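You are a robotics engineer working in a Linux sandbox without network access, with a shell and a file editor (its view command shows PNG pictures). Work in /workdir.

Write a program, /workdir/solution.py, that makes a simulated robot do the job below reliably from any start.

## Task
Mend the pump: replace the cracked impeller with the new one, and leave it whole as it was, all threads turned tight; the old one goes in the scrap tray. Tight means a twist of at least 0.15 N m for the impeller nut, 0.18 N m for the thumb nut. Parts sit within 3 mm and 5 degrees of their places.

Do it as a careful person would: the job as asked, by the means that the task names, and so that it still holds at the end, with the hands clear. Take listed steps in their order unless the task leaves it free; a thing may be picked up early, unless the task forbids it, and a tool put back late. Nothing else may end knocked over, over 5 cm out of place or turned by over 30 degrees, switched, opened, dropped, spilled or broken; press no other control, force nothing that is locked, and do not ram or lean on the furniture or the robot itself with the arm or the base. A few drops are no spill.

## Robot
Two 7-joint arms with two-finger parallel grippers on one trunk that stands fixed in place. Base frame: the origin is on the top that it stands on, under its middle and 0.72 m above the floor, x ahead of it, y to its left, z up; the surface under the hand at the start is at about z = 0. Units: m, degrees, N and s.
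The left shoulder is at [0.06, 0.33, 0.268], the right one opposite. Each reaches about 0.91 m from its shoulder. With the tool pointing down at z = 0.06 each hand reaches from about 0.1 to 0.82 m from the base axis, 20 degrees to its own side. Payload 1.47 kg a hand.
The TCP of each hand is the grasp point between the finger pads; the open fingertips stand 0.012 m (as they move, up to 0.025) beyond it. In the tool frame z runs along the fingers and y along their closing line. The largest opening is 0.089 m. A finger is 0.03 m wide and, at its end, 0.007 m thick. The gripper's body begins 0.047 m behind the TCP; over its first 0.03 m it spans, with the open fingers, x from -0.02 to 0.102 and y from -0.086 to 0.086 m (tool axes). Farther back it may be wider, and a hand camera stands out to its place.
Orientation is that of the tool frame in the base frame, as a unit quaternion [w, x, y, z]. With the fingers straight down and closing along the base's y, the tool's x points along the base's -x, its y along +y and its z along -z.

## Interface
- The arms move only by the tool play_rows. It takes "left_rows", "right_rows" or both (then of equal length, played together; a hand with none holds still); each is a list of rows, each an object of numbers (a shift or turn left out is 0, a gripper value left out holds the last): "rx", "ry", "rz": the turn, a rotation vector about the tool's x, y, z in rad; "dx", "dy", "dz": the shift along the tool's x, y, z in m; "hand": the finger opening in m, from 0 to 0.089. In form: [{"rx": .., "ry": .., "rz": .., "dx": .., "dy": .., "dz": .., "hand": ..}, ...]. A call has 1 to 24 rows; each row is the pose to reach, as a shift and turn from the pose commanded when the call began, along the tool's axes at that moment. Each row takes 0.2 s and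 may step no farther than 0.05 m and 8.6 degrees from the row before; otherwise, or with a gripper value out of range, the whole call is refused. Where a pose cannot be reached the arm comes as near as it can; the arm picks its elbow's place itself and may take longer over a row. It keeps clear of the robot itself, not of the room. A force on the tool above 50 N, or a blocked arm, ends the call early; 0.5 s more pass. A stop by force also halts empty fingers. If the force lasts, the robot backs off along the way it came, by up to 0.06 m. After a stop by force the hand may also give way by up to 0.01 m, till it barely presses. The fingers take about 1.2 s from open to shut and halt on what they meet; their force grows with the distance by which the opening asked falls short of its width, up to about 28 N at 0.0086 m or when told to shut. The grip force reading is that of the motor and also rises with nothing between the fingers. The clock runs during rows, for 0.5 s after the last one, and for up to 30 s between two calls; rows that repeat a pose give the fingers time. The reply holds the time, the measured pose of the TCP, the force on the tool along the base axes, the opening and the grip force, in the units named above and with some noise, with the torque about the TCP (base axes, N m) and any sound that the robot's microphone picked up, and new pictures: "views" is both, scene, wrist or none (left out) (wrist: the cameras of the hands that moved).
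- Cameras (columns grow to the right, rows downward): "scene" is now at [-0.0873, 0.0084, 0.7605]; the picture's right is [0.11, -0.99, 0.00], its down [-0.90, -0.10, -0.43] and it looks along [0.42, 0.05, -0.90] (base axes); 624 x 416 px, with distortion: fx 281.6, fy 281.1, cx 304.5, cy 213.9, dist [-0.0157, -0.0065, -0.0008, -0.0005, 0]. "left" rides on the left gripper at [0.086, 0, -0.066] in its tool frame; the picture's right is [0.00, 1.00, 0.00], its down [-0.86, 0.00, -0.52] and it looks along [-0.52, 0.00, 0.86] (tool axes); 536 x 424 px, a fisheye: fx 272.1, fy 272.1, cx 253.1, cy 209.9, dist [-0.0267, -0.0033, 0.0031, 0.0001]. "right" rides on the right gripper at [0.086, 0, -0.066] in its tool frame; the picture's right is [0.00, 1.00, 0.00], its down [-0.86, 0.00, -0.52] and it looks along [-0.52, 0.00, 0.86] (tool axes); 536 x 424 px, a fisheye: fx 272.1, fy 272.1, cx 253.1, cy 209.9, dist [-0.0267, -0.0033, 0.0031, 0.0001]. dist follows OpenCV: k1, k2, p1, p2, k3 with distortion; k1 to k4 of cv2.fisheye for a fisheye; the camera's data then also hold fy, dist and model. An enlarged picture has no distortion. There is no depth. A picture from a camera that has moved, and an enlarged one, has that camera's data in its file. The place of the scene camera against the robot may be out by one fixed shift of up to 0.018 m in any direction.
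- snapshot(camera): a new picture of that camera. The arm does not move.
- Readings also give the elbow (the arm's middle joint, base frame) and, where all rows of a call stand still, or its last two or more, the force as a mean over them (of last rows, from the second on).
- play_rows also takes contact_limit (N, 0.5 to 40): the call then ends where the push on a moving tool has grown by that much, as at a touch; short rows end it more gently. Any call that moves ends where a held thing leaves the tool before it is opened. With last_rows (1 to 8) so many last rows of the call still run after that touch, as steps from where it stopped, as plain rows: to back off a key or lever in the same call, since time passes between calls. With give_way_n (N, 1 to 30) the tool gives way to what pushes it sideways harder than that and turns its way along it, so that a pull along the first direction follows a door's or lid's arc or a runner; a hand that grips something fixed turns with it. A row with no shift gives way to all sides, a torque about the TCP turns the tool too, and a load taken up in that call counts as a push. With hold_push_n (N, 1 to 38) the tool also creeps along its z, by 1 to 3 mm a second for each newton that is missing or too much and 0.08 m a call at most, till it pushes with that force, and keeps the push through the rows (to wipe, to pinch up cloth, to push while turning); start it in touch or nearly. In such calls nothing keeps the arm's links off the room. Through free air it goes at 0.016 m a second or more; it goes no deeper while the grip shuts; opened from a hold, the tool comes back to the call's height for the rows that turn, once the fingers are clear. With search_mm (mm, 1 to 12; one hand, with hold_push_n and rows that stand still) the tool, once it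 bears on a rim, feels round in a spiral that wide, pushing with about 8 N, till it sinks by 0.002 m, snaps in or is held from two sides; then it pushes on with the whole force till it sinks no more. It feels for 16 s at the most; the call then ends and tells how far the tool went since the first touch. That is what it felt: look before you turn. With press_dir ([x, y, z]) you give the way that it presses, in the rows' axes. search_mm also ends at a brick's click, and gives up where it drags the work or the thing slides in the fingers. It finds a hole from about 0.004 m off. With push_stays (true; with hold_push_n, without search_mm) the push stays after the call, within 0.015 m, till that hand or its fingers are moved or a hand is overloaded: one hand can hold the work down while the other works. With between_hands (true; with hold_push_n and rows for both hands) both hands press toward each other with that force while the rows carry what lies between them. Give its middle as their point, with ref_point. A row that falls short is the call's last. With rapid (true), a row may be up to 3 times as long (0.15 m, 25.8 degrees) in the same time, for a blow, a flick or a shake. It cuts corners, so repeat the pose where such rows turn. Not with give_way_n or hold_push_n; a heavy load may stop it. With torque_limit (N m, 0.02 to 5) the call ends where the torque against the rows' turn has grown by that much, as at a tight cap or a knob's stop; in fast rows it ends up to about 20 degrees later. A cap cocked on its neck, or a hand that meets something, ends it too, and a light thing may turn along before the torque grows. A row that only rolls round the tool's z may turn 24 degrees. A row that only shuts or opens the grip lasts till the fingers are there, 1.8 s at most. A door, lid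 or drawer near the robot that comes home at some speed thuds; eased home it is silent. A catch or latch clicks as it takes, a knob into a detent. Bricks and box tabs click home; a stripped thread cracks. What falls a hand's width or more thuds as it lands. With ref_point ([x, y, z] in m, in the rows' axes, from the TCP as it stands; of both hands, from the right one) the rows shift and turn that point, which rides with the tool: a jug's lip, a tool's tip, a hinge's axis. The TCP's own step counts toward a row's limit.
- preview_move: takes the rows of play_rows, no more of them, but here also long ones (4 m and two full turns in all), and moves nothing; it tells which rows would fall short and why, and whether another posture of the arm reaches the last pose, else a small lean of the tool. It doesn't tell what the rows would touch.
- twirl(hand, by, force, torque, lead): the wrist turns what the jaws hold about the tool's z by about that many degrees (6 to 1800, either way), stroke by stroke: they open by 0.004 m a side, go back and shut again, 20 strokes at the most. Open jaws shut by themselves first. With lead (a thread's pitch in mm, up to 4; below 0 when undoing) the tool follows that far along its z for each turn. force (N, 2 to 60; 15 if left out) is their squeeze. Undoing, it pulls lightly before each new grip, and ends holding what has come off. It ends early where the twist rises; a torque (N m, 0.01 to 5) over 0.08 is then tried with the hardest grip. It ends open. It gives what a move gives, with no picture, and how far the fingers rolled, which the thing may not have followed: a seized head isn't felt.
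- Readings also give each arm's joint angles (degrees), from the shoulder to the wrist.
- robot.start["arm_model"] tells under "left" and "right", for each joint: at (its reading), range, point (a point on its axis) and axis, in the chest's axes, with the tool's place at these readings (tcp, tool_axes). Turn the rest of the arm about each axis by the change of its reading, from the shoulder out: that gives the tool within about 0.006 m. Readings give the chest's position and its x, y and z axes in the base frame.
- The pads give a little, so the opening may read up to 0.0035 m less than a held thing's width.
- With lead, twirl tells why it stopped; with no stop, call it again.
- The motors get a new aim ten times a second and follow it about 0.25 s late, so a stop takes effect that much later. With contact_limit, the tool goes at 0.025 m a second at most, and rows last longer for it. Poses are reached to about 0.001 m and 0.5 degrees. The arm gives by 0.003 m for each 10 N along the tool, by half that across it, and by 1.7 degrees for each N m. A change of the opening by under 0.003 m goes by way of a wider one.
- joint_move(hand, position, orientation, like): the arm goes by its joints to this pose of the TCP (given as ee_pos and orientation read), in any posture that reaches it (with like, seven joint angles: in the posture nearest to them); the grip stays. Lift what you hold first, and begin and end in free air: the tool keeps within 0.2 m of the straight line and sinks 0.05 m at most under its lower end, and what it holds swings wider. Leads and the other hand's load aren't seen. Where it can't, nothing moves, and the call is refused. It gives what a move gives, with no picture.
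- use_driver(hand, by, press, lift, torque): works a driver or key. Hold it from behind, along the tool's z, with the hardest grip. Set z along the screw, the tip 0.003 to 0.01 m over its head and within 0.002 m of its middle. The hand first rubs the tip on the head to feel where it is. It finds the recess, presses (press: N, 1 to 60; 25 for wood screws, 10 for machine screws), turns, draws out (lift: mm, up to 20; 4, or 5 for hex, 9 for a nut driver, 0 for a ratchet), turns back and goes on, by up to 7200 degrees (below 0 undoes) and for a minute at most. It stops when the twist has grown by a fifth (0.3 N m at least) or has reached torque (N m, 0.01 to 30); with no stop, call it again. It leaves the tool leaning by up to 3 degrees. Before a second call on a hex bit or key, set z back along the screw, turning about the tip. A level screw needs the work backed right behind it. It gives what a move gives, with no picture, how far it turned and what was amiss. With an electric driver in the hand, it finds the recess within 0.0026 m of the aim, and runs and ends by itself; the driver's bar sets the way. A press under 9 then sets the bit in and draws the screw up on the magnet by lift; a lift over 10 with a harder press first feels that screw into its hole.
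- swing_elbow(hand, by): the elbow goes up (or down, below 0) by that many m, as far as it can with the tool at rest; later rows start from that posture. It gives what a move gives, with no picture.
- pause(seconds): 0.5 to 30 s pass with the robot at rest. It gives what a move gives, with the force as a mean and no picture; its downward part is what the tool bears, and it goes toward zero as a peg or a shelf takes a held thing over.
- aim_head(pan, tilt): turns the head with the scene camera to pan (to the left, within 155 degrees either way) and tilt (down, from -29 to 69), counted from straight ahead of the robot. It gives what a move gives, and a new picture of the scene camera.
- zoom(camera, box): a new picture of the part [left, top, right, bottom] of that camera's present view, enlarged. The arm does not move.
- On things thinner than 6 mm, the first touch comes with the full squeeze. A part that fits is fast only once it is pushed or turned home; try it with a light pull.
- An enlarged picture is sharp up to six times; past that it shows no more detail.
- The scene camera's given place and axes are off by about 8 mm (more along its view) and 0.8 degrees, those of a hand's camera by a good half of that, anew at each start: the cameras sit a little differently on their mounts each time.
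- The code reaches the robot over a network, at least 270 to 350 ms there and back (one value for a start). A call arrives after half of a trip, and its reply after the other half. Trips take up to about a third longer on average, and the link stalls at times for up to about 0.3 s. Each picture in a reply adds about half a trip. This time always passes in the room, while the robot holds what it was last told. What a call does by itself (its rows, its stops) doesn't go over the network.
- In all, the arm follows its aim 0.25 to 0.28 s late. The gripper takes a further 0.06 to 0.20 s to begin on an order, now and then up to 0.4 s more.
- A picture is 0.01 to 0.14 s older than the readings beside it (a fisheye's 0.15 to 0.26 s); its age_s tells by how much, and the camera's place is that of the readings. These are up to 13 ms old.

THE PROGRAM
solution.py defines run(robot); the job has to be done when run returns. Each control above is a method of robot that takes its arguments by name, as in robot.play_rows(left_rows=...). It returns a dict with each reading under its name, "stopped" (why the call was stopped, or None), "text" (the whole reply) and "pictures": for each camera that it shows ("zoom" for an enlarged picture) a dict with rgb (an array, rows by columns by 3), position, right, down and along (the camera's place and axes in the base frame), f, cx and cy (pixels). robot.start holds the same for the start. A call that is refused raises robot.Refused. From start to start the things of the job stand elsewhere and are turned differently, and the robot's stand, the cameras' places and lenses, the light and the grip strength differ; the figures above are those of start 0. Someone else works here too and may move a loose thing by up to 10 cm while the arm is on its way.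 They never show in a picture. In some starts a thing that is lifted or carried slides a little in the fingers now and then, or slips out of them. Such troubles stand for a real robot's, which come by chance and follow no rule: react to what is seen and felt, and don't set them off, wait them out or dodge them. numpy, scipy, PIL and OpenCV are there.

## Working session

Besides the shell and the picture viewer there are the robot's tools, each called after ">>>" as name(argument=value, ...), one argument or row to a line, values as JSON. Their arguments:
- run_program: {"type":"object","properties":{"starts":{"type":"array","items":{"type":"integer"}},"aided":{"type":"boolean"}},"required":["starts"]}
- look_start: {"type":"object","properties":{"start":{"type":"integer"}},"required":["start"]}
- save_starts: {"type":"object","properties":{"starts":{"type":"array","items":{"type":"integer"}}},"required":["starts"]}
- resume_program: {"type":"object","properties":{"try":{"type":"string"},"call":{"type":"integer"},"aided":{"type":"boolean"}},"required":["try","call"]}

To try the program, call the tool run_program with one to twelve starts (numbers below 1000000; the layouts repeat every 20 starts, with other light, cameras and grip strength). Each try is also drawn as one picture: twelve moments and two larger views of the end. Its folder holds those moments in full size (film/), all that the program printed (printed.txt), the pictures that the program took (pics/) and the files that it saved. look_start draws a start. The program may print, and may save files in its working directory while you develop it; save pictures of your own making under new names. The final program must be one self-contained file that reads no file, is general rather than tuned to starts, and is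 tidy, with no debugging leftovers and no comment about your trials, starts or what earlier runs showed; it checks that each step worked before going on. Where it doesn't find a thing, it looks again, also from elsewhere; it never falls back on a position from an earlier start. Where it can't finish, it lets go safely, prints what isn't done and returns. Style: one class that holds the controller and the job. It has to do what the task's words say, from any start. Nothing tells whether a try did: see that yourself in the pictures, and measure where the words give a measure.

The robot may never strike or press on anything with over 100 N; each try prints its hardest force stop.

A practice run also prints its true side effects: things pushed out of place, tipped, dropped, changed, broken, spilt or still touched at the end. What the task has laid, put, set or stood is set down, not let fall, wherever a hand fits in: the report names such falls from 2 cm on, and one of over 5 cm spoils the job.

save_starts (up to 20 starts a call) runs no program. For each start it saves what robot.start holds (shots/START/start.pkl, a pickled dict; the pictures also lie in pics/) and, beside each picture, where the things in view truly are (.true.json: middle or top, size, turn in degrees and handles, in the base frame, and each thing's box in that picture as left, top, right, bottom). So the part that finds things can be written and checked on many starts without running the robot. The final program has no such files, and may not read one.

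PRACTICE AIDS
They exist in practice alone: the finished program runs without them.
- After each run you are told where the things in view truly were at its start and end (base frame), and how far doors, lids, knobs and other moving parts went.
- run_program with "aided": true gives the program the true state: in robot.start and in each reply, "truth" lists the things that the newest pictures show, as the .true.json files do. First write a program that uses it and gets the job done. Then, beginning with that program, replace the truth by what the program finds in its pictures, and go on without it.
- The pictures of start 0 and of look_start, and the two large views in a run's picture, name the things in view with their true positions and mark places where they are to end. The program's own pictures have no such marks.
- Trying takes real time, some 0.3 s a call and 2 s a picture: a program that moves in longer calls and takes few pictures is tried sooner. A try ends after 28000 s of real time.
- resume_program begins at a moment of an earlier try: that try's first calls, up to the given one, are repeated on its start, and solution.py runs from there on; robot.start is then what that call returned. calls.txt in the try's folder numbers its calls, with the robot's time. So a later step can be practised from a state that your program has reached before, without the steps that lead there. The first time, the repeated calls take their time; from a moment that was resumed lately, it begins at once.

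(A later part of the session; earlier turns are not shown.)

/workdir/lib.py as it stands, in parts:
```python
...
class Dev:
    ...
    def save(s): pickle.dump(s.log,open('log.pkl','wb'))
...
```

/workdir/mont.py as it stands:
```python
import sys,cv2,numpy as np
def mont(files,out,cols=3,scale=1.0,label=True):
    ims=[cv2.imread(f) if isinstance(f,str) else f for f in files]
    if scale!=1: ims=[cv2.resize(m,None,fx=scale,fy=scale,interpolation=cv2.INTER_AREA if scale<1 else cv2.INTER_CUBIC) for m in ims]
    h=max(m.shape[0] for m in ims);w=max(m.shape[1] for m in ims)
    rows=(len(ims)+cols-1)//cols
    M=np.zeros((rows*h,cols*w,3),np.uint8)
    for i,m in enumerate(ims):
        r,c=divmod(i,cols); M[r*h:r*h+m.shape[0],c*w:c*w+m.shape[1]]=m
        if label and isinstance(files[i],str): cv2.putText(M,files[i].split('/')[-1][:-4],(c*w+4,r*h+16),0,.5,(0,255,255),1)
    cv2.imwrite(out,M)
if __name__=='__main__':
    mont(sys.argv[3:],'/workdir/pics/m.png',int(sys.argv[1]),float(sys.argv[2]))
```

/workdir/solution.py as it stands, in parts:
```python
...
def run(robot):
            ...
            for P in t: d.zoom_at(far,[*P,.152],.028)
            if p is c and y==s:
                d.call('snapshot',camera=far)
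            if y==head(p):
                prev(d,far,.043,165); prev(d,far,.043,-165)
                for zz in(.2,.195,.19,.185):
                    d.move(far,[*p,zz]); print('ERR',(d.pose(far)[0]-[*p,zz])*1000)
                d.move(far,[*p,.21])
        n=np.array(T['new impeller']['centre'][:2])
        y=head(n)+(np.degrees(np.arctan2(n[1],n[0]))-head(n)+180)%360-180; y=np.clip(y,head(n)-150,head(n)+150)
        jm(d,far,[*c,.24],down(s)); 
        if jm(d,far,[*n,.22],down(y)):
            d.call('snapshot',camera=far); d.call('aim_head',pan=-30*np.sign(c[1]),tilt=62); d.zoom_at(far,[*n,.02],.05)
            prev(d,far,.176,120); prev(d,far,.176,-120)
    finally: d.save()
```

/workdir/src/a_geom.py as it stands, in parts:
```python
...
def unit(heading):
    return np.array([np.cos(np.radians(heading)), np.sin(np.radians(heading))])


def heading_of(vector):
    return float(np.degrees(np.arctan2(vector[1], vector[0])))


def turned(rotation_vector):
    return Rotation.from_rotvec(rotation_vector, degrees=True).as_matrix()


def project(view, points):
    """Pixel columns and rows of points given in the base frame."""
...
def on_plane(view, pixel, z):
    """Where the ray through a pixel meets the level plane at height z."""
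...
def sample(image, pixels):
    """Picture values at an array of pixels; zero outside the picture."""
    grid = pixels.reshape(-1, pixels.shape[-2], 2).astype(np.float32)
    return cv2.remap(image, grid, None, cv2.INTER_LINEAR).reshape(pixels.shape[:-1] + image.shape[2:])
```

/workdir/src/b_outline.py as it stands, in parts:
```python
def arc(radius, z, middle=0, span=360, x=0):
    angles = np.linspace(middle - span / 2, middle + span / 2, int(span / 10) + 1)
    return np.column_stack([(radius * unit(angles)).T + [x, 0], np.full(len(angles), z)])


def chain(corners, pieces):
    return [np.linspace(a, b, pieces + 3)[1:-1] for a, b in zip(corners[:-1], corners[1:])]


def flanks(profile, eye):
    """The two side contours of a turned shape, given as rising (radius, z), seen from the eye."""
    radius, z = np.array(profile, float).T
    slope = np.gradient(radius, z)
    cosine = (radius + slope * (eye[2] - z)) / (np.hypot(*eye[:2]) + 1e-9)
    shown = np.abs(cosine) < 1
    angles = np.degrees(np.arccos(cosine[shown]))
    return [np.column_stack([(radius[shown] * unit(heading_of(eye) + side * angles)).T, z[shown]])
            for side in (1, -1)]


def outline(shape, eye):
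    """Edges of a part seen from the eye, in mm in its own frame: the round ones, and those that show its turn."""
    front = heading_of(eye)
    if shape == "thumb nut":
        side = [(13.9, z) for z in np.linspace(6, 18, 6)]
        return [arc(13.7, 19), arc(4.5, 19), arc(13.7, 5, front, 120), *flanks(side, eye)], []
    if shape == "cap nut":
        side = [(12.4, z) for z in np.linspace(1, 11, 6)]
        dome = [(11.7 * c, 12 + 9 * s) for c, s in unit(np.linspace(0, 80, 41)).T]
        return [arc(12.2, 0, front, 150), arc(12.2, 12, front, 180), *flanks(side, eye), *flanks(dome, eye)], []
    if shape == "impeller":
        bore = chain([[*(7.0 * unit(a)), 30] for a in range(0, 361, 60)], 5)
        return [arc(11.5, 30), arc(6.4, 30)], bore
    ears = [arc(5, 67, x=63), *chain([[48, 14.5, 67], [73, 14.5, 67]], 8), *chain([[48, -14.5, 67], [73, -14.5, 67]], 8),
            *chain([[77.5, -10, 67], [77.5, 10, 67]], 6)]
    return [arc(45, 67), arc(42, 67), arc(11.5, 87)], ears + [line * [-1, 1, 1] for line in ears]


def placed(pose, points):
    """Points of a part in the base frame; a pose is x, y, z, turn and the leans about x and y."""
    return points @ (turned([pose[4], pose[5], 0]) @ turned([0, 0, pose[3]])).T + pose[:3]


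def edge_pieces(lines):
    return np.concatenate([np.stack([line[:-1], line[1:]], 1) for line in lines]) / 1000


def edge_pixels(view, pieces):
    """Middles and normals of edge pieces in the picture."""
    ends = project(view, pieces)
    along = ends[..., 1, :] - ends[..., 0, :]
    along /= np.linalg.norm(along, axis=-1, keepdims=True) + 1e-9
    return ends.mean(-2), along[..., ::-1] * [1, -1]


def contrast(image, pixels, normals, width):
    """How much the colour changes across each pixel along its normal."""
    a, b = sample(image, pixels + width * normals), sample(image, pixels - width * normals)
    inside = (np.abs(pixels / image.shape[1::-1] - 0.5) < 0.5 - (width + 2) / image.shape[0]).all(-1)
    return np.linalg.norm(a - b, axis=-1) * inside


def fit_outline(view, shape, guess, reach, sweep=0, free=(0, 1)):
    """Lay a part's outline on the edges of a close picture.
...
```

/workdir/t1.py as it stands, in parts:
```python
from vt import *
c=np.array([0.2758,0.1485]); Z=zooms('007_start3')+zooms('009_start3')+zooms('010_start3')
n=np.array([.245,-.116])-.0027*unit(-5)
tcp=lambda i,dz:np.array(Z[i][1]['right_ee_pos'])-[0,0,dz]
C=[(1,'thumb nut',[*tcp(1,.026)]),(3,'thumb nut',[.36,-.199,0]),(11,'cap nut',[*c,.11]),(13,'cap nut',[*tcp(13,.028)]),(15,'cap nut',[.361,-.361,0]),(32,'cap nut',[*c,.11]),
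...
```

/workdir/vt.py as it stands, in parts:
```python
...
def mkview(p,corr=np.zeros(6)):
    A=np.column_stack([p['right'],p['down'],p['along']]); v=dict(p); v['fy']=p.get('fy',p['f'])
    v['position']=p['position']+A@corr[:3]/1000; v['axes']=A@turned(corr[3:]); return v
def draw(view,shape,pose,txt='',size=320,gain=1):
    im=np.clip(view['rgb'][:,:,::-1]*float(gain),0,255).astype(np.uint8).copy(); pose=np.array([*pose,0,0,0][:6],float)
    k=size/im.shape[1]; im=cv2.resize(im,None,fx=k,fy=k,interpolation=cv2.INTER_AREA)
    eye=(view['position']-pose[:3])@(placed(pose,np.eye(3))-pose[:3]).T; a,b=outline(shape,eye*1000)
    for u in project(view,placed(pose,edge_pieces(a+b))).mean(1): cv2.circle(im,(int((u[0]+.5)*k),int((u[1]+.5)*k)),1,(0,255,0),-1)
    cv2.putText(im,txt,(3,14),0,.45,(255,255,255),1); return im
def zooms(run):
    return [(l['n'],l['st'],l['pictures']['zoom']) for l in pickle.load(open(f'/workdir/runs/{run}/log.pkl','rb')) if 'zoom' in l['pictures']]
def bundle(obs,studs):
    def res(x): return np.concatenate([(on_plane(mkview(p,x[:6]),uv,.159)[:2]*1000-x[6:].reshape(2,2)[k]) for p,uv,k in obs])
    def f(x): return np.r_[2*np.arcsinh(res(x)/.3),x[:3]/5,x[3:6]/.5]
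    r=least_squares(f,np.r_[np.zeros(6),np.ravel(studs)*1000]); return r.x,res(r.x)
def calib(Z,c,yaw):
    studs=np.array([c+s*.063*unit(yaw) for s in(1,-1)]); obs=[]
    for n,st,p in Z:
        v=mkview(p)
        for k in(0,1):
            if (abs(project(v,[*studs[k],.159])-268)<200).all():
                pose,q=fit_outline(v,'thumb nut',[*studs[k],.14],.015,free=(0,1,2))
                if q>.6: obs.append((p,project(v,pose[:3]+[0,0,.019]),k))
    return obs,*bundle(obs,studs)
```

View /workdir/pics/m.png

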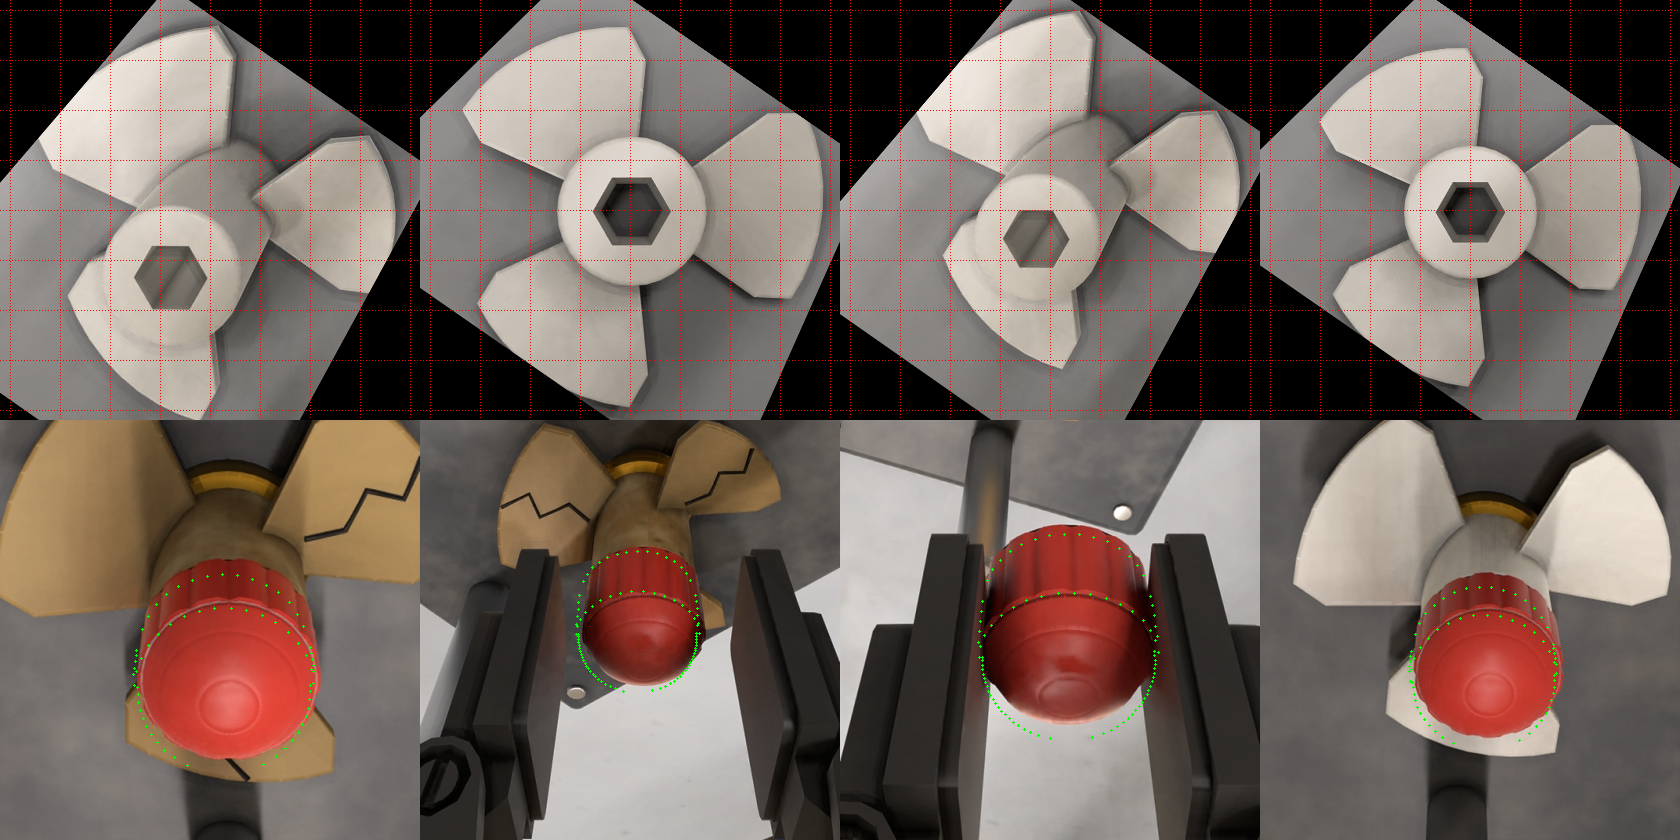

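```bash
cd /workdir && python3 - <<'E'
s=open('src/b_outline.py').read()
a=s.index('def flanks'); b=s.index('def placed')
s=s[:a]+'''def silhouette(profile, eye):
    """The contour of a convex turned shape, given as (radius, z) pairs, seen from the eye."""
    points = np.concatenate([arc(radius, z) for radius, z in profile])
    shadow = (points[:, :2] - eye[:2]) / (eye[2] - points[:, 2:])
    order = cv2.convexHull(shadow.astype(np.float32), returnPoints=False)[:, 0]
    return points[np.r_[order, order[0]]]


def outline(shape, eye):
    """Edges of a part seen from the eye, in mm in its own frame: the round ones, and those that show its turn."""
    front = heading_of(eye)
    if shape == "thumb nut":
        return [silhouette([(13.7, PAR[0]), (13.7, 19)], eye), arc(13.7, 19, front, 160), arc(PAR[1], 19)], []
    if shape == "cap nut":
        profile = [(PAR[2], 0), (PAR[2], PAR[3]), (PAR[4], 17), (PAR[5], 19.5), (3, 21)]
        return [silhouette(profile, eye), arc(PAR[6], PAR[3], front, 140)], []
    if shape == "impeller":
        bore = chain([[*(PAR[7] * unit(a)), 30] for a in range(0, 361, 60)], 6)
        x0,y0,z0,x1,y1,z1,x2,y2,z2,x3,zm=PAR[9:20]
        blade = chain([[x0,y0,zm+z0],[x1,y1,zm+z1]], 5)+chain([[x0,-y0,zm-z0],[x1,-y1,zm-z1]], 5)
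        t=np.linspace(-1,1,9); blade.append(np.column_stack([x3-(x3-x2)*t*t,y2*t,zm+z2*t]))
        return [arc(PAR[8], 30), arc(5.7, 30)], bore + [line @ turned([0, 0, a]) for line in blade for a in (0, 120, 240)]
    w,ze,xe,rh=PAR[20:24]
    ears = [arc(rh, ze, x=63), *chain([[48, w, ze], [73, w, ze]], 8), *chain([[48, -w, ze], [73, -w, ze]], 8),
            *chain([[xe, -9, ze], [xe, 9, ze]], 6)]
    return [arc(PAR[24], PAR[26]), arc(PAR[25], PAR[26]), arc(PAR[27], 86.5)], ears + [line * [-1, 1, 1] for line in ears]


'''+s[b:]
open('src/b_outline.py','w').write('PAR=np.array([5,4.5, 12.2,13,10,6.5,11.5, 6.1,11.5, 12,9,3,25,17,5,32,15,4,37,9, 13,67,76,5, 45,41,67,11])\n'+s)
E
cat > t2.py <<'E'
from vt import *
import vt
c=np.array([0.2758,0.1485]); Z=zooms('007_start3')+zooms('009_start3')+zooms('010_start3')
obs,x,r=calib(zooms('005_start3')+[Z[0],Z[4]],c,45); e=np.linalg.norm(r.reshape(-1,2),axis=1); print(e)
x,r=bundle([o for o,d in zip(obs,e) if d<2.5],x[6:].reshape(2,2)/1000); print(x,r.std()); c3=x[:6]; np.save('corr3.npy',c3)
CAL=pickle.load(open('cal13.pkl','rb'))
n=np.array([.245,-.116])-.0027*unit(-5)
tcp=lambda i,dz:np.array(Z[i][1]['right_ee_pos'])-[0,0,dz]
C=[(1,'thumb nut',[*tcp(1,.026)]),(3,'thumb nut',[.36,-.199,0]),(11,'cap nut',[*c,.11]),(12,'cap nut',[*c,.11]),(10,'cap nut',[*c,.11]),(15,'cap nut',[.361,-.361,0]),(32,'cap nut',[*c,.11]),
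(14,'impeller',[*c,.08,-135]),(18,'impeller',[*c,.08,-135]),(20,'impeller',[*tcp(20,.044),-135]),(27,'impeller',[*n,0,-5]),(28,'impeller',[*n,0,-5]),(30,'impeller',[*tcp(30,.044),-15]),(31,'impeller',[*c,.08,-15]),
(8,'guard',[*c,.073,45]),(9,'guard',[.401,-.06,0,45]),(33,'guard',[*tcp(33,.094),45]),(2,'guard',[*c,.073,45]),(6,'guard',[*c,.073,45]),(35,'guard',[*tcp(35,.094),45])]
C=[(mkview(Z[i][2],c3),s,g,0 if i in(2,6,35) else .005) for i,s,g in C]
for i,x in CAL.items():
    n_,st,p=zooms(f'013_start{i}')[-1]; t=[t for t in st['truth'] if t['name']=='new impeller'][0]
    C.append((mkview(p,x[:6]),'impeller',[*(t['centre'][:2]-.0027*unit(t['yaw'])),0,t['yaw']],.01))
for it in range(4):
    P=[fit_outline(v,s,g,re,8 if re else 0) for v,s,g,re in C]
    I=[cv2.GaussianBlur(np.log(v['rgb'].astype(np.float32)+25),(0,0),[3,2,1.5,1.2][it]) for v,*_ in C]
    if it==3: break
    for j in range(len(PAR)):
        shape='thumb nut' if j<2 else 'cap nut' if j<7 else 'impeller' if j<20 else 'guard'
        if j in(9,12,16): continue
        best=[];p0=PAR[j]; D=np.arange(-1.6,1.61,.1)*(2 if it==0 else 1)
        for d in D:
            PAR[j]=p0+d; sc=0
            for (v,s,g,_),(pose,q),img in zip(C,P,I):
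                if s!=shape: continue
                a,b=outline(s,(v['position']-pose[:3])@(placed(pose,np.eye(3))-pose[:3]).T*1000)
                px,nr=edge_pixels(v,placed(pose,edge_pieces(a[:1 if s=='impeller' else None]+b))); sc+=np.tanh(contrast(img,px,nr,1)/.4).mean()
            best.append(sc)
        PAR[j]=p0+D[np.argmax(best)]
    print(PAR.round(1).tolist())
for (v,s,g,_),(pose,q) in zip(C,P): print(s[:3],((pose[:2]-g[:2])*1000).round(1),'%.1f q%.2f'%(pose[3]-[*g,0][3],q),end=' | ')
mont([draw(v,s,pose,'%.2f'%q,300,1.2) for (v,s,g,_),(pose,q) in list(zip(C,P))[2:20]],'pics/m.png',6)
E
python3 t2.py
```

```text
[3.37 3.24 1.95 0.37 1.28 2.23 3.71 5.41 6.07 0.02 0.  ]
[ -2.36  -2.53   3.61   0.42   0.12  -0.07 319.44 190.47 230.63 101.37] 1.024731516871551
[5.6, 4.5, 12.4, 12.0, 10.0, 6.9, 11.7, 6.1, 11.7, 12.0, 9.0, 5.8, 25.0, 17.6, 5.4, 32.4, 15.0, 4.2, 36.2, 9.4, 13.0, 66.4, 76.4, 4.8, 41.8, 40.8, 66.2, 10.0]
[5.7, 4.5, 12.6, 12.0, 9.8, 6.6, 11.8, 6.2, 11.8, 12.0, 9.0, 6.5, 25.0, 17.8, 5.7, 33.0, 15.0, 4.1, 36.2, 9.5, 12.9, 66.2, 76.5, 4.9, 41.1, 41.1, 66.0, 10.0]
[5.7, 4.5, 12.7, 11.9, 9.8, 6.6, 11.4, 6.2, 11.8, 12.0, 8.9, 6.5, 25.0, 17.9, 5.9, 33.0, 15.0, 4.1, 36.2, 9.5, 12.9, 65.7, 76.9, 4.9, 41.1, 41.1, 66.0, 10.0]
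thu [1.4 3.5] 0.0 q0.60 | thu [2.5 0.4] 0.0 q0.84 | cap [1.8 1.5] 0.0 q0.78 | cap [-1.  -1.5] 0.0 q0.70 | cap [1.9 1.7] 0.0 q0.73 | cap [ 1.1 -0.5] 0.0 q0.76 | cap [2.  1.7] 0.0 q0.94 | imp [1.3 2.8] 0.1 q0.69 | imp [-2.5  2.5] -0.2 q0.71 | imp [2.7 2.1] 1.1 q0.60 | imp [2.3 2. ] 0.3 q0.78 | imp [1.7 1.4] -0.4 q0.80 | imp [3.1 2.8] -1.4 q0.48 | imp [2.  1.6] 0.0 q0.80 | gua [0.8 0.8] 0.0 q0.59 | gua [1.5 1.7] 0.2 q0.40 | gua [2.4 1.6] 0.2 q0.54 | gua [0.1 1. ] -0.3 q0.15 | gua [0.7 0.5] 0.7 q0.11 | gua [ 1.7 -0.3] 1.0 q0.04 | imp [-0.   1.5] -0.0 q0.94 | imp [-0.4 -0.4] 0.1 q0.90 | imp [-0.8 -0. ] -0.1 q0.94 | imp [-0.4 -0.9] 0.1 q0.98 | imp [0.1 0.3] 0.4 q0.91 | imp [ 0.4 -0.8] 0.2 q0.92 | imp [-1.2 -0.7] 0.1 q0.94 | imp [-0.1 -0.9] 0.1 q0.95 | imp [ 0.4 -0.5] 0.5 q0.93 | imp [-0.3  0.9] 0.6 q0.89 | imp [ 1.3 -0. ] 0.5 q0.95 | imp [ 0.2 -0. ] 0.7 q0.92 | 
```

View /workdir/pics/m.png

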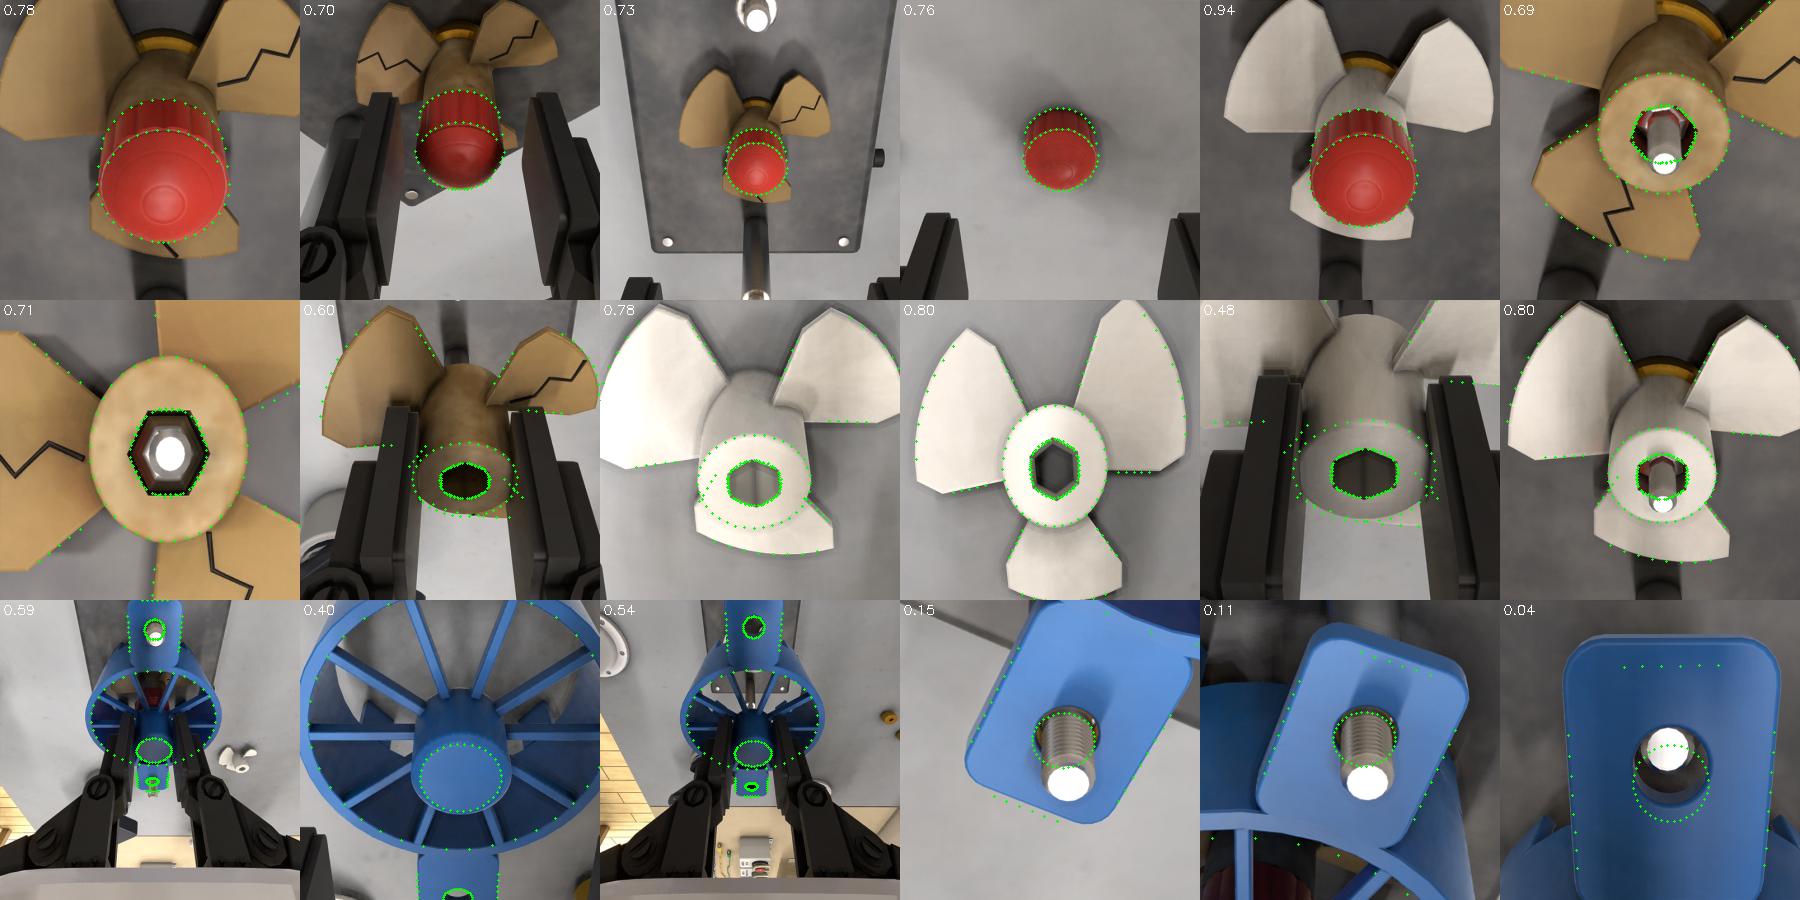

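```bash
cd /workdir && sed -i '1s/.*/PAR=np.array([5.5,4.5, 12.5,12,9.8,6.6,11.6, 6.2,11.7, 12,8.9,6.5,25,17.9,5.9,33,15,4.1,36.2,9.5, 13,67,77,5, 45,41,67,11])/' src/b_outline.py && cat > t3.py <<'E'
from vt import *
import json
def feat(rgb):
    l=np.log(cv2.GaussianBlur(rgb.astype(np.float32),(0,0),.8)+4); return np.dstack([l.mean(2),l[...,0]-l[...,1],l[...,2]-l[...,1]])
rows={}
def add(p,T,tag):
    v=mkview(p); F=feat(p['rgb'])
    g=np.array([[x,y,0] for x in np.arange(0,.41,.02) for y in np.arange(-.24,.25,.02)]); s=sample(F,project(v,g)); s=s[s[:,0]>3]; 
    if len(s)<50: return
    ref=np.median(s,0); rows.setdefault(tag+' ref',[]).append(ref)
    for t in T:
        if t['name'] not in('thumb nut','impeller guard','scrap tray','new impeller'): continue
        uv=project(v,t['centre']); d=np.linalg.norm(t['centre']-v['position']); r=int({'thumb nut':.03,'impeller guard':.06,'scrap tray':.08,'new impeller':.05}[t['name']]*p['f']/d)
        x,y=uv.astype(int)
        if not(r<x<F.shape[1]-r and r<y<F.shape[0]-r): continue
        W=(F[y-r:y+r,x-r:x+r]-ref).reshape(-1,3)
        key={'thumb nut':W[:,2],'impeller guard':W[:,1],'scrap tray':-W[:,1],'new impeller':-W[:,0]}[t['name']]
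        rows.setdefault(tag+' '+t['name'],[]).append(np.median(W[key<np.percentile(key,15)],0))
for i in range(60):
    S=pickle.load(open(f'shots/{i}/start.pkl','rb')); T=json.load(open(f'shots/{i}/pics/000_scene.true.json')); T=T['things'] if isinstance(T,dict) else T
    add(S['pictures']['scene'],T,'scene')
for r in glob.glob('runs/013_*'):
    for l in pickle.load(open(r+'/log.pkl','rb')):
        for k,p in l['pictures'].items():
            if k in('left','right'): add(p,l['st']['truth'],'hand')
for k,v in rows.items(): print(k,len(v),*np.percentile(v,[3,15,50,85,97],axis=0).T)
Z=zooms('007_start3')+zooms('009_start3')
for i,pts in((15,[(325,265),(325,200),(100,100)]),(14,[(100,120),(480,170),(200,380),(230,230),(480,480)]),(3,[(320,300),(280,220),(100,100)])):
    F=feat(Z[i][2]['rgb']); print(i,[F[y,x] for x,y in pts])
E
python3 t3.py
```

```text
scene ref 60 [4.62 4.69 4.79 4.9  5.  ] [-0.08 -0.05 -0.02  0.03  0.05] [-0.05 -0.03  0.01  0.04  0.08]
scene new impeller 60 [0.29 0.36 0.41 0.48 0.5 ] [0.01 0.02 0.03 0.03 0.03] [-0.05 -0.05 -0.04 -0.04 -0.03]
scene impeller guard 60 [-1.1  -1.03 -0.94 -0.83 -0.78] [-0.72 -0.68 -0.6  -0.51 -0.45] [0.44 0.47 0.5  0.52 0.54]
scene thumb nut 120 [-0.49 -0.18  0.11  0.32  0.46] [0.06 0.14 0.22 0.24 0.26] [-0.84 -0.8  -0.74 -0.66 -0.51]
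scene scrap tray 49 [-0.82 -0.76 -0.69 -0.6   0.24] [0.05 0.74 0.76 0.77 0.78] [-0.96 -0.94 -0.91 -0.84 -0.06]
hand ref 48 [4.63 4.73 4.79 4.91 5.  ] [-0.06 -0.05 -0.02  0.03  0.06] [-0.05 -0.04  0.02  0.05  0.06]
hand new impeller 45 [0.16 0.29 0.38 0.42 0.47] [0.02 0.02 0.03 0.03 0.2 ] [-0.7  -0.05 -0.04 -0.04 -0.04]
hand impeller guard 39 [-1.69 -1.59 -1.05 -0.49 -0.4 ] [-0.78 -0.69 -0.43 -0.3  -0.29] [0.36 0.37 0.5  0.62 0.65]
hand thumb nut 84 [-0.74 -0.26  0.17  0.45  0.55] [0.04 0.08 0.22 0.27 0.3 ] [-1.08 -1.01 -0.87 -0.58 -0.34]
15 [array([ 4.08,  1.09, -0.22], dtype=float32), array([ 4.08,  0.04, -0.03], dtype=float32), array([ 4.89,  0.03, -0.02], dtype=float32)]
14 [array([ 4.62,  0.21, -0.37], dtype=float32), array([ 4.62,  0.23, -0.43], dtype=float32), array([ 3.3 ,  0.18, -0.16], dtype=float32), array([ 4.77,  0.18, -0.33], dtype=float32), array([ 4.35,  0.04, -0.01], dtype=float32)]
3 [array([ 4.86,  0.26, -1.04], dtype=float32), array([ 3.94,  0.26, -0.97], dtype=float32), array([ 4.93,  0.02, -0.02], dtype=float32)]
```

```bash
cd /workdir && cat > src/c_colour.py <<'E'
def tones(view):
    """Log brightness, red against green, and blue against green, for each pixel."""
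    red, green, blue = cv2.split(np.log(cv2.GaussianBlur(view["rgb"].astype(np.float32), (0, 0), 0.8) + 4))
    return cv2.merge([(red + green + blue) / 3, red - green, blue - green])


def coloured(tone, colour):
    """Which pixels have the colour; their tones are counted from those of the bench."""
    light, red, blue = np.moveaxis(tone, -1, 0)
    if colour == "bench":
        return (np.abs(blue - red) < 0.065) & (np.abs(blue + red) < 0.05) & (light > -0.9) & (light < 0.35)
    if colour == "white":
        return (np.abs(red - 0.03) < 0.11) & (np.abs(blue + 0.04) < 0.12)
    if colour == "blue":
        return (red < -0.2) & (blue > 0.22)
    if colour == "brass":
        return (blue < -0.48) & (red > -0.05) & (red < 0.42)
    if colour == "red":
        return (red > 0.55) & (blue > -0.45)
    if colour == "tan":
        return (np.abs(red - 0.22) < 0.13) & (np.abs(blue + 0.38) < 0.18)
    return (red > 0.5) & (blue < -0.5)


def disc(radius):
    return cv2.getStructuringElement(cv2.MORPH_ELLIPSE, (2 * radius + 1,) * 2)


def patches(view, tone, colour, z, width):
    """Patches of the colour that suit a thing of that width at height z: (place, share of bench round it)."""
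    mask = coloured(tone, colour)
    if colour == "white":
        light = np.clip(tone[..., 0] * 100 + 150, 0, 255).astype(np.uint8)
        mask &= light > np.maximum(cv2.medianBlur(light, 81), 115) + 17.0
    mask = cv2.morphologyEx(mask.astype(np.uint8), cv2.MORPH_CLOSE, disc(2))
    bench = coloured(tone, "bench")
    count, labels, stats, middles = cv2.connectedComponentsWithStats(mask)
    found = []
    for i in range(1, count):
        place = on_plane(view, middles[i], z)
        across = project(view, place + np.vstack([np.eye(3), -np.eye(3)]) * width / 2)
        area = np.pi / 4 * np.prod(np.linalg.svd(across[:3] - across[3:], compute_uv=False))
        if 0.35 < stats[i, cv2.CC_STAT_AREA] / area < 2 and np.hypot(*place[:2]) < 1.2:
            patch = (labels == i).astype(np.uint8)
            found.append((place[:2], bench[cv2.dilate(patch, disc(9)) > cv2.dilate(patch, disc(4))].mean()))
    return found


def pump_in(view, tone):
    """The places of the two thumb nuts with the guard between them, or None."""
    nuts = [place for place, _ in patches(view, tone, "brass", 0.155, 0.029)]
    guards = [place for place, _ in patches(view, tone, "blue", 0.13, 0.1)]
    pairs = [(abs(np.linalg.norm(a - b) - 0.126) + np.linalg.norm((a + b) / 2 - guard) / 2, a, b)
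             for i, a in enumerate(nuts) for b in nuts[:i] for guard in guards]
    miss, a, b = min(pairs, key=lambda pair: pair[0], default=(1, None, None))
    return np.array([a, b]) if miss < 0.02 else None
E
cat > t4.py <<'E'
from vt import *
import json
G=np.stack(np.meshgrid(np.arange(-.6,1.2,.01),np.arange(-1.1,1.1,.01),[0],indexing='ij'),-1)[:,:,0]
def rel(v):
    F=tones(v); g=np.array([[x,y,0] for x in np.arange(0,.41,.02) for y in np.arange(-.24,.25,.02)]); s=sample(F,project(v,g)); s=s[s[:,0]>3.5]
    return F-np.median(s,0)
E={k:[] for k in('pump','imp','tray')}
def test(p,T,tag,corr=np.zeros(6)):
    v=mkview(p,corr); t=rel(v); T={x['name']:x for x in T}; out=[]
    s=pump_in(v,t)
    if s is None: out.append('NO PUMP')
    else: E['pump'].append(np.linalg.norm(s.mean(0)-T['impeller guard']['centre'][:2]))
    for k,name,col,z,w in(('imp','new impeller','white',.015,.058),('tray','scrap tray','orange',.015,.135)):
        if name not in T: continue
        c=[(np.linalg.norm(p_-T[name]['centre'][:2]),b) for p_,b in patches(v,t,col,z,w)]
        good=[x for x in c if x[0]<.045]; bad=[x for x in c if x[0]>=.045 and x[1]>.35]
        if good: E[k].append(good[0])
        if not good or good[0][1]<.5 or bad: out.append((k,np.round(good,2).tolist(),np.round(bad,2).tolist()))
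    if out: print(tag,out)
for i in range(60):
    S=pickle.load(open(f'shots/{i}/start.pkl','rb')); T=json.load(open(f'shots/{i}/pics/000_scene.true.json')); T=T['things'] if isinstance(T,dict) else T
    test(S['pictures']['scene'],T,i)
for k,v in E.items(): print(k,len(v),np.percentile(v,[0,50,90,100],axis=0).T*100)
CAL=pickle.load(open('cal13.pkl','rb')); ims=[]
for i,x in CAL.items():
    L=pickle.load(open(f'runs/013_start{i}/log.pkl','rb')); bare=np.zeros(G.shape[:2],np.uint8)
    for l in L[2:6]:
        k,p=list(l['pictures'].items())[0]; corr=x[:6]*(k!='scene'); v=mkview(p,corr); test(p,l['st']['truth'],f'r{i} {l["n"]}',corr)
        m=cv2.morphologyEx(coloured(cv2.GaussianBlur(rel(v),(0,0),1),'bench').astype(np.uint8),cv2.MORPH_OPEN,disc(2))
        seen=sample(m,project(v,G))>0; ray=G-v['position']; ray/=np.linalg.norm(ray,axis=-1,keepdims=True)
        for h,y in(('left',.33),('right',-.33)):
            sh=np.array([.06,y,.268])
            for c,r in [([.06,y,z],.08) for z in(0,.06,.12)]+[(c,.14) for c in np.linspace(sh,l['st'][h+'_elbow'],4)]:
                d=c-v['position']; seen&=~((np.linalg.norm(np.cross(ray,d),axis=-1)<r)&(ray@d>0))
        bare|=seen.astype(np.uint8)*(1 if k=='scene' else 2)
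    im=np.dstack([(bare&1)*200,(bare>0)*150,(bare&2)*100]).astype(np.uint8); im=cv2.resize(im,None,fx=2,fy=2,interpolation=0)
    g=[t for l in L for t in l['st']['truth'] if t['name']=='impeller guard'][0]; c=np.array(g['centre'][:2]); u=-unit(g['yaw']); n=np.array([u[1],-u[0]])
    P=np.array([c+a*u+b*n for a,b in((.6,.5),(-.6,.5),(-.6,-.34),(.6,-.34))]); cv2.polylines(im,[((P+[.6,1.1])*200)[:,::-1].astype(np.int32)],True,(0,0,255),1)
    ims.append(im[::-1,::-1][50:,30:-30].copy())
mont(ims,'pics/m.png',4)
E
python3 t4.py
```

```text
0 [('imp', [[0.01, 0.91]], [[0.66, 0.4], [0.35, 0.98], [0.3, 1.0]])]
1 [('imp', [[0.01, 1.0]], [[0.26, 0.54], [0.5, 0.75], [0.28, 0.54], [0.19, 1.0]])]
2 [('imp', [[0.01, 1.0]], [[0.86, 0.45], [0.47, 1.0], [0.53, 0.75]])]
3 [('imp', [[0.01, 1.0]], [[0.86, 0.45], [0.24, 1.0]])]
4 [('imp', [[0.02, 1.0]], [[0.42, 0.75]])]
5 [('imp', [[0.01, 1.0]], [[0.4, 0.99], [0.22, 0.93]])]
6 [('imp', [[0.01, 1.0]], [[0.2, 0.85], [0.37, 0.63]])]
7 [('imp', [[0.01, 1.0]], [[0.75, 0.46], [0.22, 0.68]])]
8 [('imp', [[0.02, 1.0]], [[0.9, 0.47], [0.28, 0.58], [0.25, 1.0]])]
9 [('imp', [[0.01, 0.91]], [[0.18, 0.95], [0.24, 0.75]])]
10 [('imp', [[0.02, 0.91]], [[0.35, 0.62], [0.36, 0.66], [0.45, 0.51], [0.27, 0.91], [0.3, 0.68], [0.28, 0.45]]), ('tray', [], [])]
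11 [('imp', [[0.01, 1.0]], [[0.29, 0.59], [0.19, 0.9], [0.28, 0.98]])]
12 [('imp', [[0.01, 1.0]], [[0.49, 0.91]])]
13 [('imp', [[0.01, 1.0]], [[0.56, 0.55], [0.35, 0.89], [0.27, 1.0]]), ('tray', [], [])]
14 [('imp', [[0.01, 1.0]], [[0.46, 0.59], [0.39, 0.72], [0.19, 0.89], [0.24, 0.78], [0.26, 0.52]])]
15 [('imp', [[0.01, 0.91]], [[0.25, 0.99]])]
16 [('imp', [[0.01, 1.0]], [[0.2, 0.8], [0.34, 0.55], [0.6, 0.87]])]
17 [('imp', [[0.02, 1.0]], [[0.4, 0.59], [0.34, 0.7], [0.47, 0.85], [0.18, 1.0]])]
18 [('imp', [[0.02, 0.78]], [[0.4, 0.65], [0.24, 0.96]])]
19 [('imp', [[0.01, 0.91]], [[0.47, 0.52], [0.31, 0.93]]), ('tray', [], [])]
20 [('imp', [[0.01, 0.9]], [[0.25, 0.98]])]
21 [('imp', [[0.03, 1.0]], [[0.52, 0.54], [0.2, 0.88]])]
22 [('imp', [[0.02, 1.0]], [[0.64, 0.44], [0.46, 0.8], [0.23, 0.79]])]
23 [('imp', [[0.01, 1.0]], [[0.45, 0.98], [0.51, 0.4], [0.25, 1.0]])]
24 [('imp', [[0.01, 1.0]], [[0.29, 0.61], [0.36, 1.0], [0.26, 0.91]])]
25 [('imp', [[0.0, 1.0]], [[0.39, 0.89], [0.33, 0.49], [0.22, 0.92], [0.3, 0.61]])]
26 [('imp', [[0.01, 1.0]], [[0.66, 0.56], [0.2, 0.74], [0.36, 0.85]])]
27 [('imp', [[0.02, 1.0]], [[0.29, 0.44], [0.5, 0.9], [0.23, 0.98]])]
28 [('imp', [[0.01, 1.0]], [[0.26, 0.99], [0.45, 0.44]])]
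29 [('imp', [[0.03, 1.0]], [[0.26, 0.53], [0.38, 0.83]])]
30 [('imp', [[0.02, 0.93]], [[0.38, 0.75], [0.27, 0.97], [0.31, 0.53]]), ('tray', [], [])]
31 [('imp', [[0.01, 1.0]], [[0.87, 0.47], [0.3, 0.57], [0.43, 1.0], [0.57, 0.43], [0.2, 1.0], [0.38, 0.52], [0.28, 1.0]])]
32 [('imp', [[0.02, 1.0]], [[0.3, 0.58], [0.52, 0.65]])]
33 [('imp', [[0.02, 1.0]], [[0.34, 0.79], [0.44, 0.47], [0.46, 0.54], [0.28, 1.0], [0.33, 0.46]]), ('tray', [], [])]
34 [('imp', [[0.02, 1.0]], [[0.87, 0.49], [0.42, 1.0], [0.3, 0.45]])]
35 [('imp', [[0.01, 0.91]], [[0.55, 0.52], [0.26, 0.94], [0.41, 0.47], [0.14, 0.99], [0.32, 0.93]])]
36 [('imp', [[0.01, 0.92]], [[0.05, 0.5], [0.27, 0.84], [0.35, 0.6]])]
37 [('imp', [[0.01, 1.0]], [[0.81, 0.74], [0.35, 0.57], [0.18, 0.99], [0.45, 0.45], [0.25, 1.0]])]
38 [('imp', [[0.02, 0.76]], [[0.39, 0.36], [0.26, 0.97]])]
39 [('imp', [[0.03, 0.95]], [[0.34, 0.56], [0.32, 0.65], [0.2, 0.88], [0.43, 0.53], [0.32, 0.94]]), ('tray', [], [])]
40 [('imp', [[0.03, 0.89]], [[0.39, 0.52], [0.25, 0.67]])]
41 [('imp', [[0.02, 1.0]], [[0.27, 0.62], [0.5, 0.98], [0.18, 1.0]])]
42 [('imp', [[0.01, 1.0]], [[0.68, 0.39], [0.48, 0.95]])]
43 [('imp', [[0.01, 1.0]], [[0.44, 0.94], [0.24, 0.89]])]
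44 [('imp', [[0.02, 1.0]], [[0.81, 0.37], [0.28, 0.38], [0.39, 0.97], [0.23, 0.97]])]
45 [('imp', [[0.03, 1.0]], [[0.32, 0.59], [0.21, 0.95]])]
46 [('imp', [[0.0, 1.0]], [[0.48, 0.4], [0.2, 1.0], [0.39, 1.0]])]
47 [('imp', [[0.01, 1.0]], [[0.49, 0.53], [0.21, 0.82]])]
48 [('imp', [[0.02, 1.0]], [[0.42, 0.53], [0.25, 0.69]])]
49 [('imp', [[0.02, 1.0]], [[0.28, 0.97], [0.36, 1.0]])]
50 [('imp', [[0.0, 1.0]], [[0.35, 0.65], [0.36, 0.67], [0.46, 0.51], [0.27, 0.97]]), ('tray', [], [])]
51 [('imp', [[0.01, 1.0]], [[0.29, 0.61], [1.02, 0.41], [0.43, 1.0], [0.39, 0.5]])]
52 [('imp', [[0.01, 1.0]], [[0.49, 1.0], [0.5, 0.56]])]
53 [('imp', [[0.01, 1.0]], [[0.57, 0.52], [0.36, 0.63], [0.25, 0.97]])]
54 [('imp', [[0.0, 1.0]], [[0.4, 0.96], [0.17, 0.97]])]
56 [('imp', [], [[0.59, 0.78], [0.28, 0.58], [0.35, 0.6]])]
57 [('imp', [[0.02, 1.0]], [[0.36, 0.6], [0.32, 0.5], [0.47, 0.51], [0.17, 1.0]])]
58 [('imp', [[0.02, 0.75]], [[0.36, 0.8], [0.28, 0.98], [0.55, 0.48]])]
59 [('imp', [[0.02, 0.96]], [[0.34, 0.71], [0.3, 0.82]]), ('tray', [], [])]
pump 60 [0.17 1.21 2.08 3.14]
imp 59 [[  0.34   1.33   2.44   2.8 ]
 [ 75.35 100.   100.   100.  ]]
tray 41 [[  0.28   1.71   2.65   4.32]
 [ 75.18 100.   100.   100.  ]]
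r0 5 [('imp', [[0.02, 0.88]], [[0.5, 0.83], [0.35, 1.0]])]
r0 6 [('imp', [[0.01, 0.92]], [[0.34, 1.0], [0.23, 1.0]])]
r0 7 [('imp', [[0.0, 0.95]], [[0.23, 1.0], [0.85, 0.4], [0.17, 0.47]])]
r0 9 ['NO PUMP', ('imp', [[0.01, 0.91]], [[0.35, 1.0]])]
r4 5 [('imp', [[0.02, 1.0]], [[0.36, 0.91], [0.32, 0.59]])]
r4 6 [('imp', [[0.02, 1.0]], [[0.25, 0.99], [0.36, 0.94]])]
r4 7 [('imp', [[0.01, 1.0]], [[1.23, 0.35], [0.29, 0.59], [0.52, 0.5]])]
r4 9 ['NO PUMP', ('imp', [[0.01, 0.92]], [[0.4, 0.99]])]
r6 5 [('imp', [[0.01, 1.0]], [[0.2, 0.8]])]
r6 6 [('imp', [[0.02, 1.0]], [[0.39, 0.82], [0.18, 0.9]])]
r6 7 [('imp', [[0.03, 1.0]], [[0.4, 0.66]])]
r6 9 [('imp', [[0.01, 0.94]], [[0.22, 0.96], [0.27, 0.44]])]
r9 5 [('imp', [[0.02, 0.99]], [[0.18, 0.98]])]
r9 6 [('imp', [[0.01, 1.0]], [[0.53, 0.58], [0.55, 0.6], [0.2, 1.0], [0.39, 1.0]])]
r9 7 [('imp', [[0.01, 0.98]], [[1.28, 0.41], [0.37, 1.0]])]
r9 9 ['NO PUMP', ('imp', [[0.01, 0.87]], [[0.22, 0.99]])]
r10 5 [('imp', [[0.03, 0.94]], [[0.34, 0.57], [0.36, 0.75]])]
r10 6 [('imp', [[0.01, 0.95]], [[0.33, 0.63], [0.36, 0.83], [0.27, 0.94]])]
r10 7 ['NO PUMP', ('imp', [[0.0, 0.97]], [[0.27, 0.66], [0.37, 0.72]])]
r10 9 ['NO PUMP', ('imp', [[0.01, 0.91]], [[0.4, 0.84], [0.27, 0.57]])]
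r13 5 [('imp', [[0.01, 1.0]], [[0.47, 0.5], [0.11, 0.98]])]
r13 6 [('imp', [[0.01, 1.0]], [[0.34, 0.96], [0.28, 0.98], [0.35, 0.78]])]
r13 7 [('imp', [[0.01, 1.0]], [[0.35, 0.73], [0.41, 0.65]])]
r13 9 ['NO PUMP', ('imp', [[0.01, 0.91]], [[0.36, 0.82]])]
r14 5 [('imp', [[0.01, 0.81]], [[0.38, 0.92], [0.47, 0.6], [0.06, 0.5]])]
r14 6 [('imp', [[0.01, 1.0]], [[0.34, 0.81], [0.74, 0.99], [0.38, 0.99], [0.2, 1.0]])]
r14 7 [('imp', [[0.01, 1.0]], [[0.45, 0.6], [0.23, 0.72]])]
r14 9 ['NO PUMP', ('imp', [[0.01, 0.93]], [[0.39, 1.0]])]
r15 6 [('imp', [[0.01, 0.88]], [[0.24, 0.97]])]
r15 7 [('imp', [[0.0, 0.84]], [[1.07, 0.48], [1.21, 0.43], [0.21, 0.38]])]
r15 9 [('imp', [[0.01, 0.97]], [[0.44, 0.47], [0.28, 0.8]])]
r16 5 [('imp', [[0.01, 1.0]], [[0.19, 0.64], [0.36, 0.56]])]
r16 6 [('imp', [[0.02, 1.0]], [[0.35, 0.56], [0.61, 0.95], [0.2, 0.87]])]
r16 7 [('imp', [], [[0.6, 0.95], [0.35, 0.59], [0.32, 0.44]])]
r16 9 ['NO PUMP', ('imp', [[0.0, 1.0]], [[0.19, 0.95], [0.51, 0.49]])]
r17 5 [('imp', [[0.03, 1.0]], [[1.31, 0.46], [0.43, 1.0], [0.38, 0.58], [0.1, 0.47]])]
r17 6 ['NO PUMP', ('imp', [[0.02, 1.0]], [[1.03, 0.46], [0.39, 0.57], [0.75, 0.71], [0.41, 1.0], [0.18, 1.0]])]
r17 7 ['NO PUMP', ('imp', [[0.02, 1.0]], [[0.36, 0.59], [0.22, 0.62]])]
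r17 9 ['NO PUMP', ('imp', [[0.01, 0.96]], [[0.4, 1.0]])]
r18 5 [('imp', [[0.01, 0.74]], [[0.34, 0.9], [0.3, 0.58]])]
r18 6 [('imp', [[0.02, 0.8]], [[0.35, 0.96], [0.23, 0.99]])]
r18 7 [('imp', [[0.03, 0.86]], [[0.32, 0.59], [0.23, 0.8], [0.13, 0.43]])]
r18 9 ['NO PUMP', ('imp', [[0.01, 0.83]], [[0.33, 1.0], [0.19, 0.5]])]
r19 6 [('imp', [[0.01, 1.0]], [[0.34, 0.68], [0.31, 0.91]])]
r19 7 ['NO PUMP', ('imp', [[0.01, 0.91]], [[0.31, 0.86], [0.33, 0.46]])]
r19 9 [('imp', [[0.01, 0.91]], [[0.37, 0.86], [0.32, 0.6]])]
```

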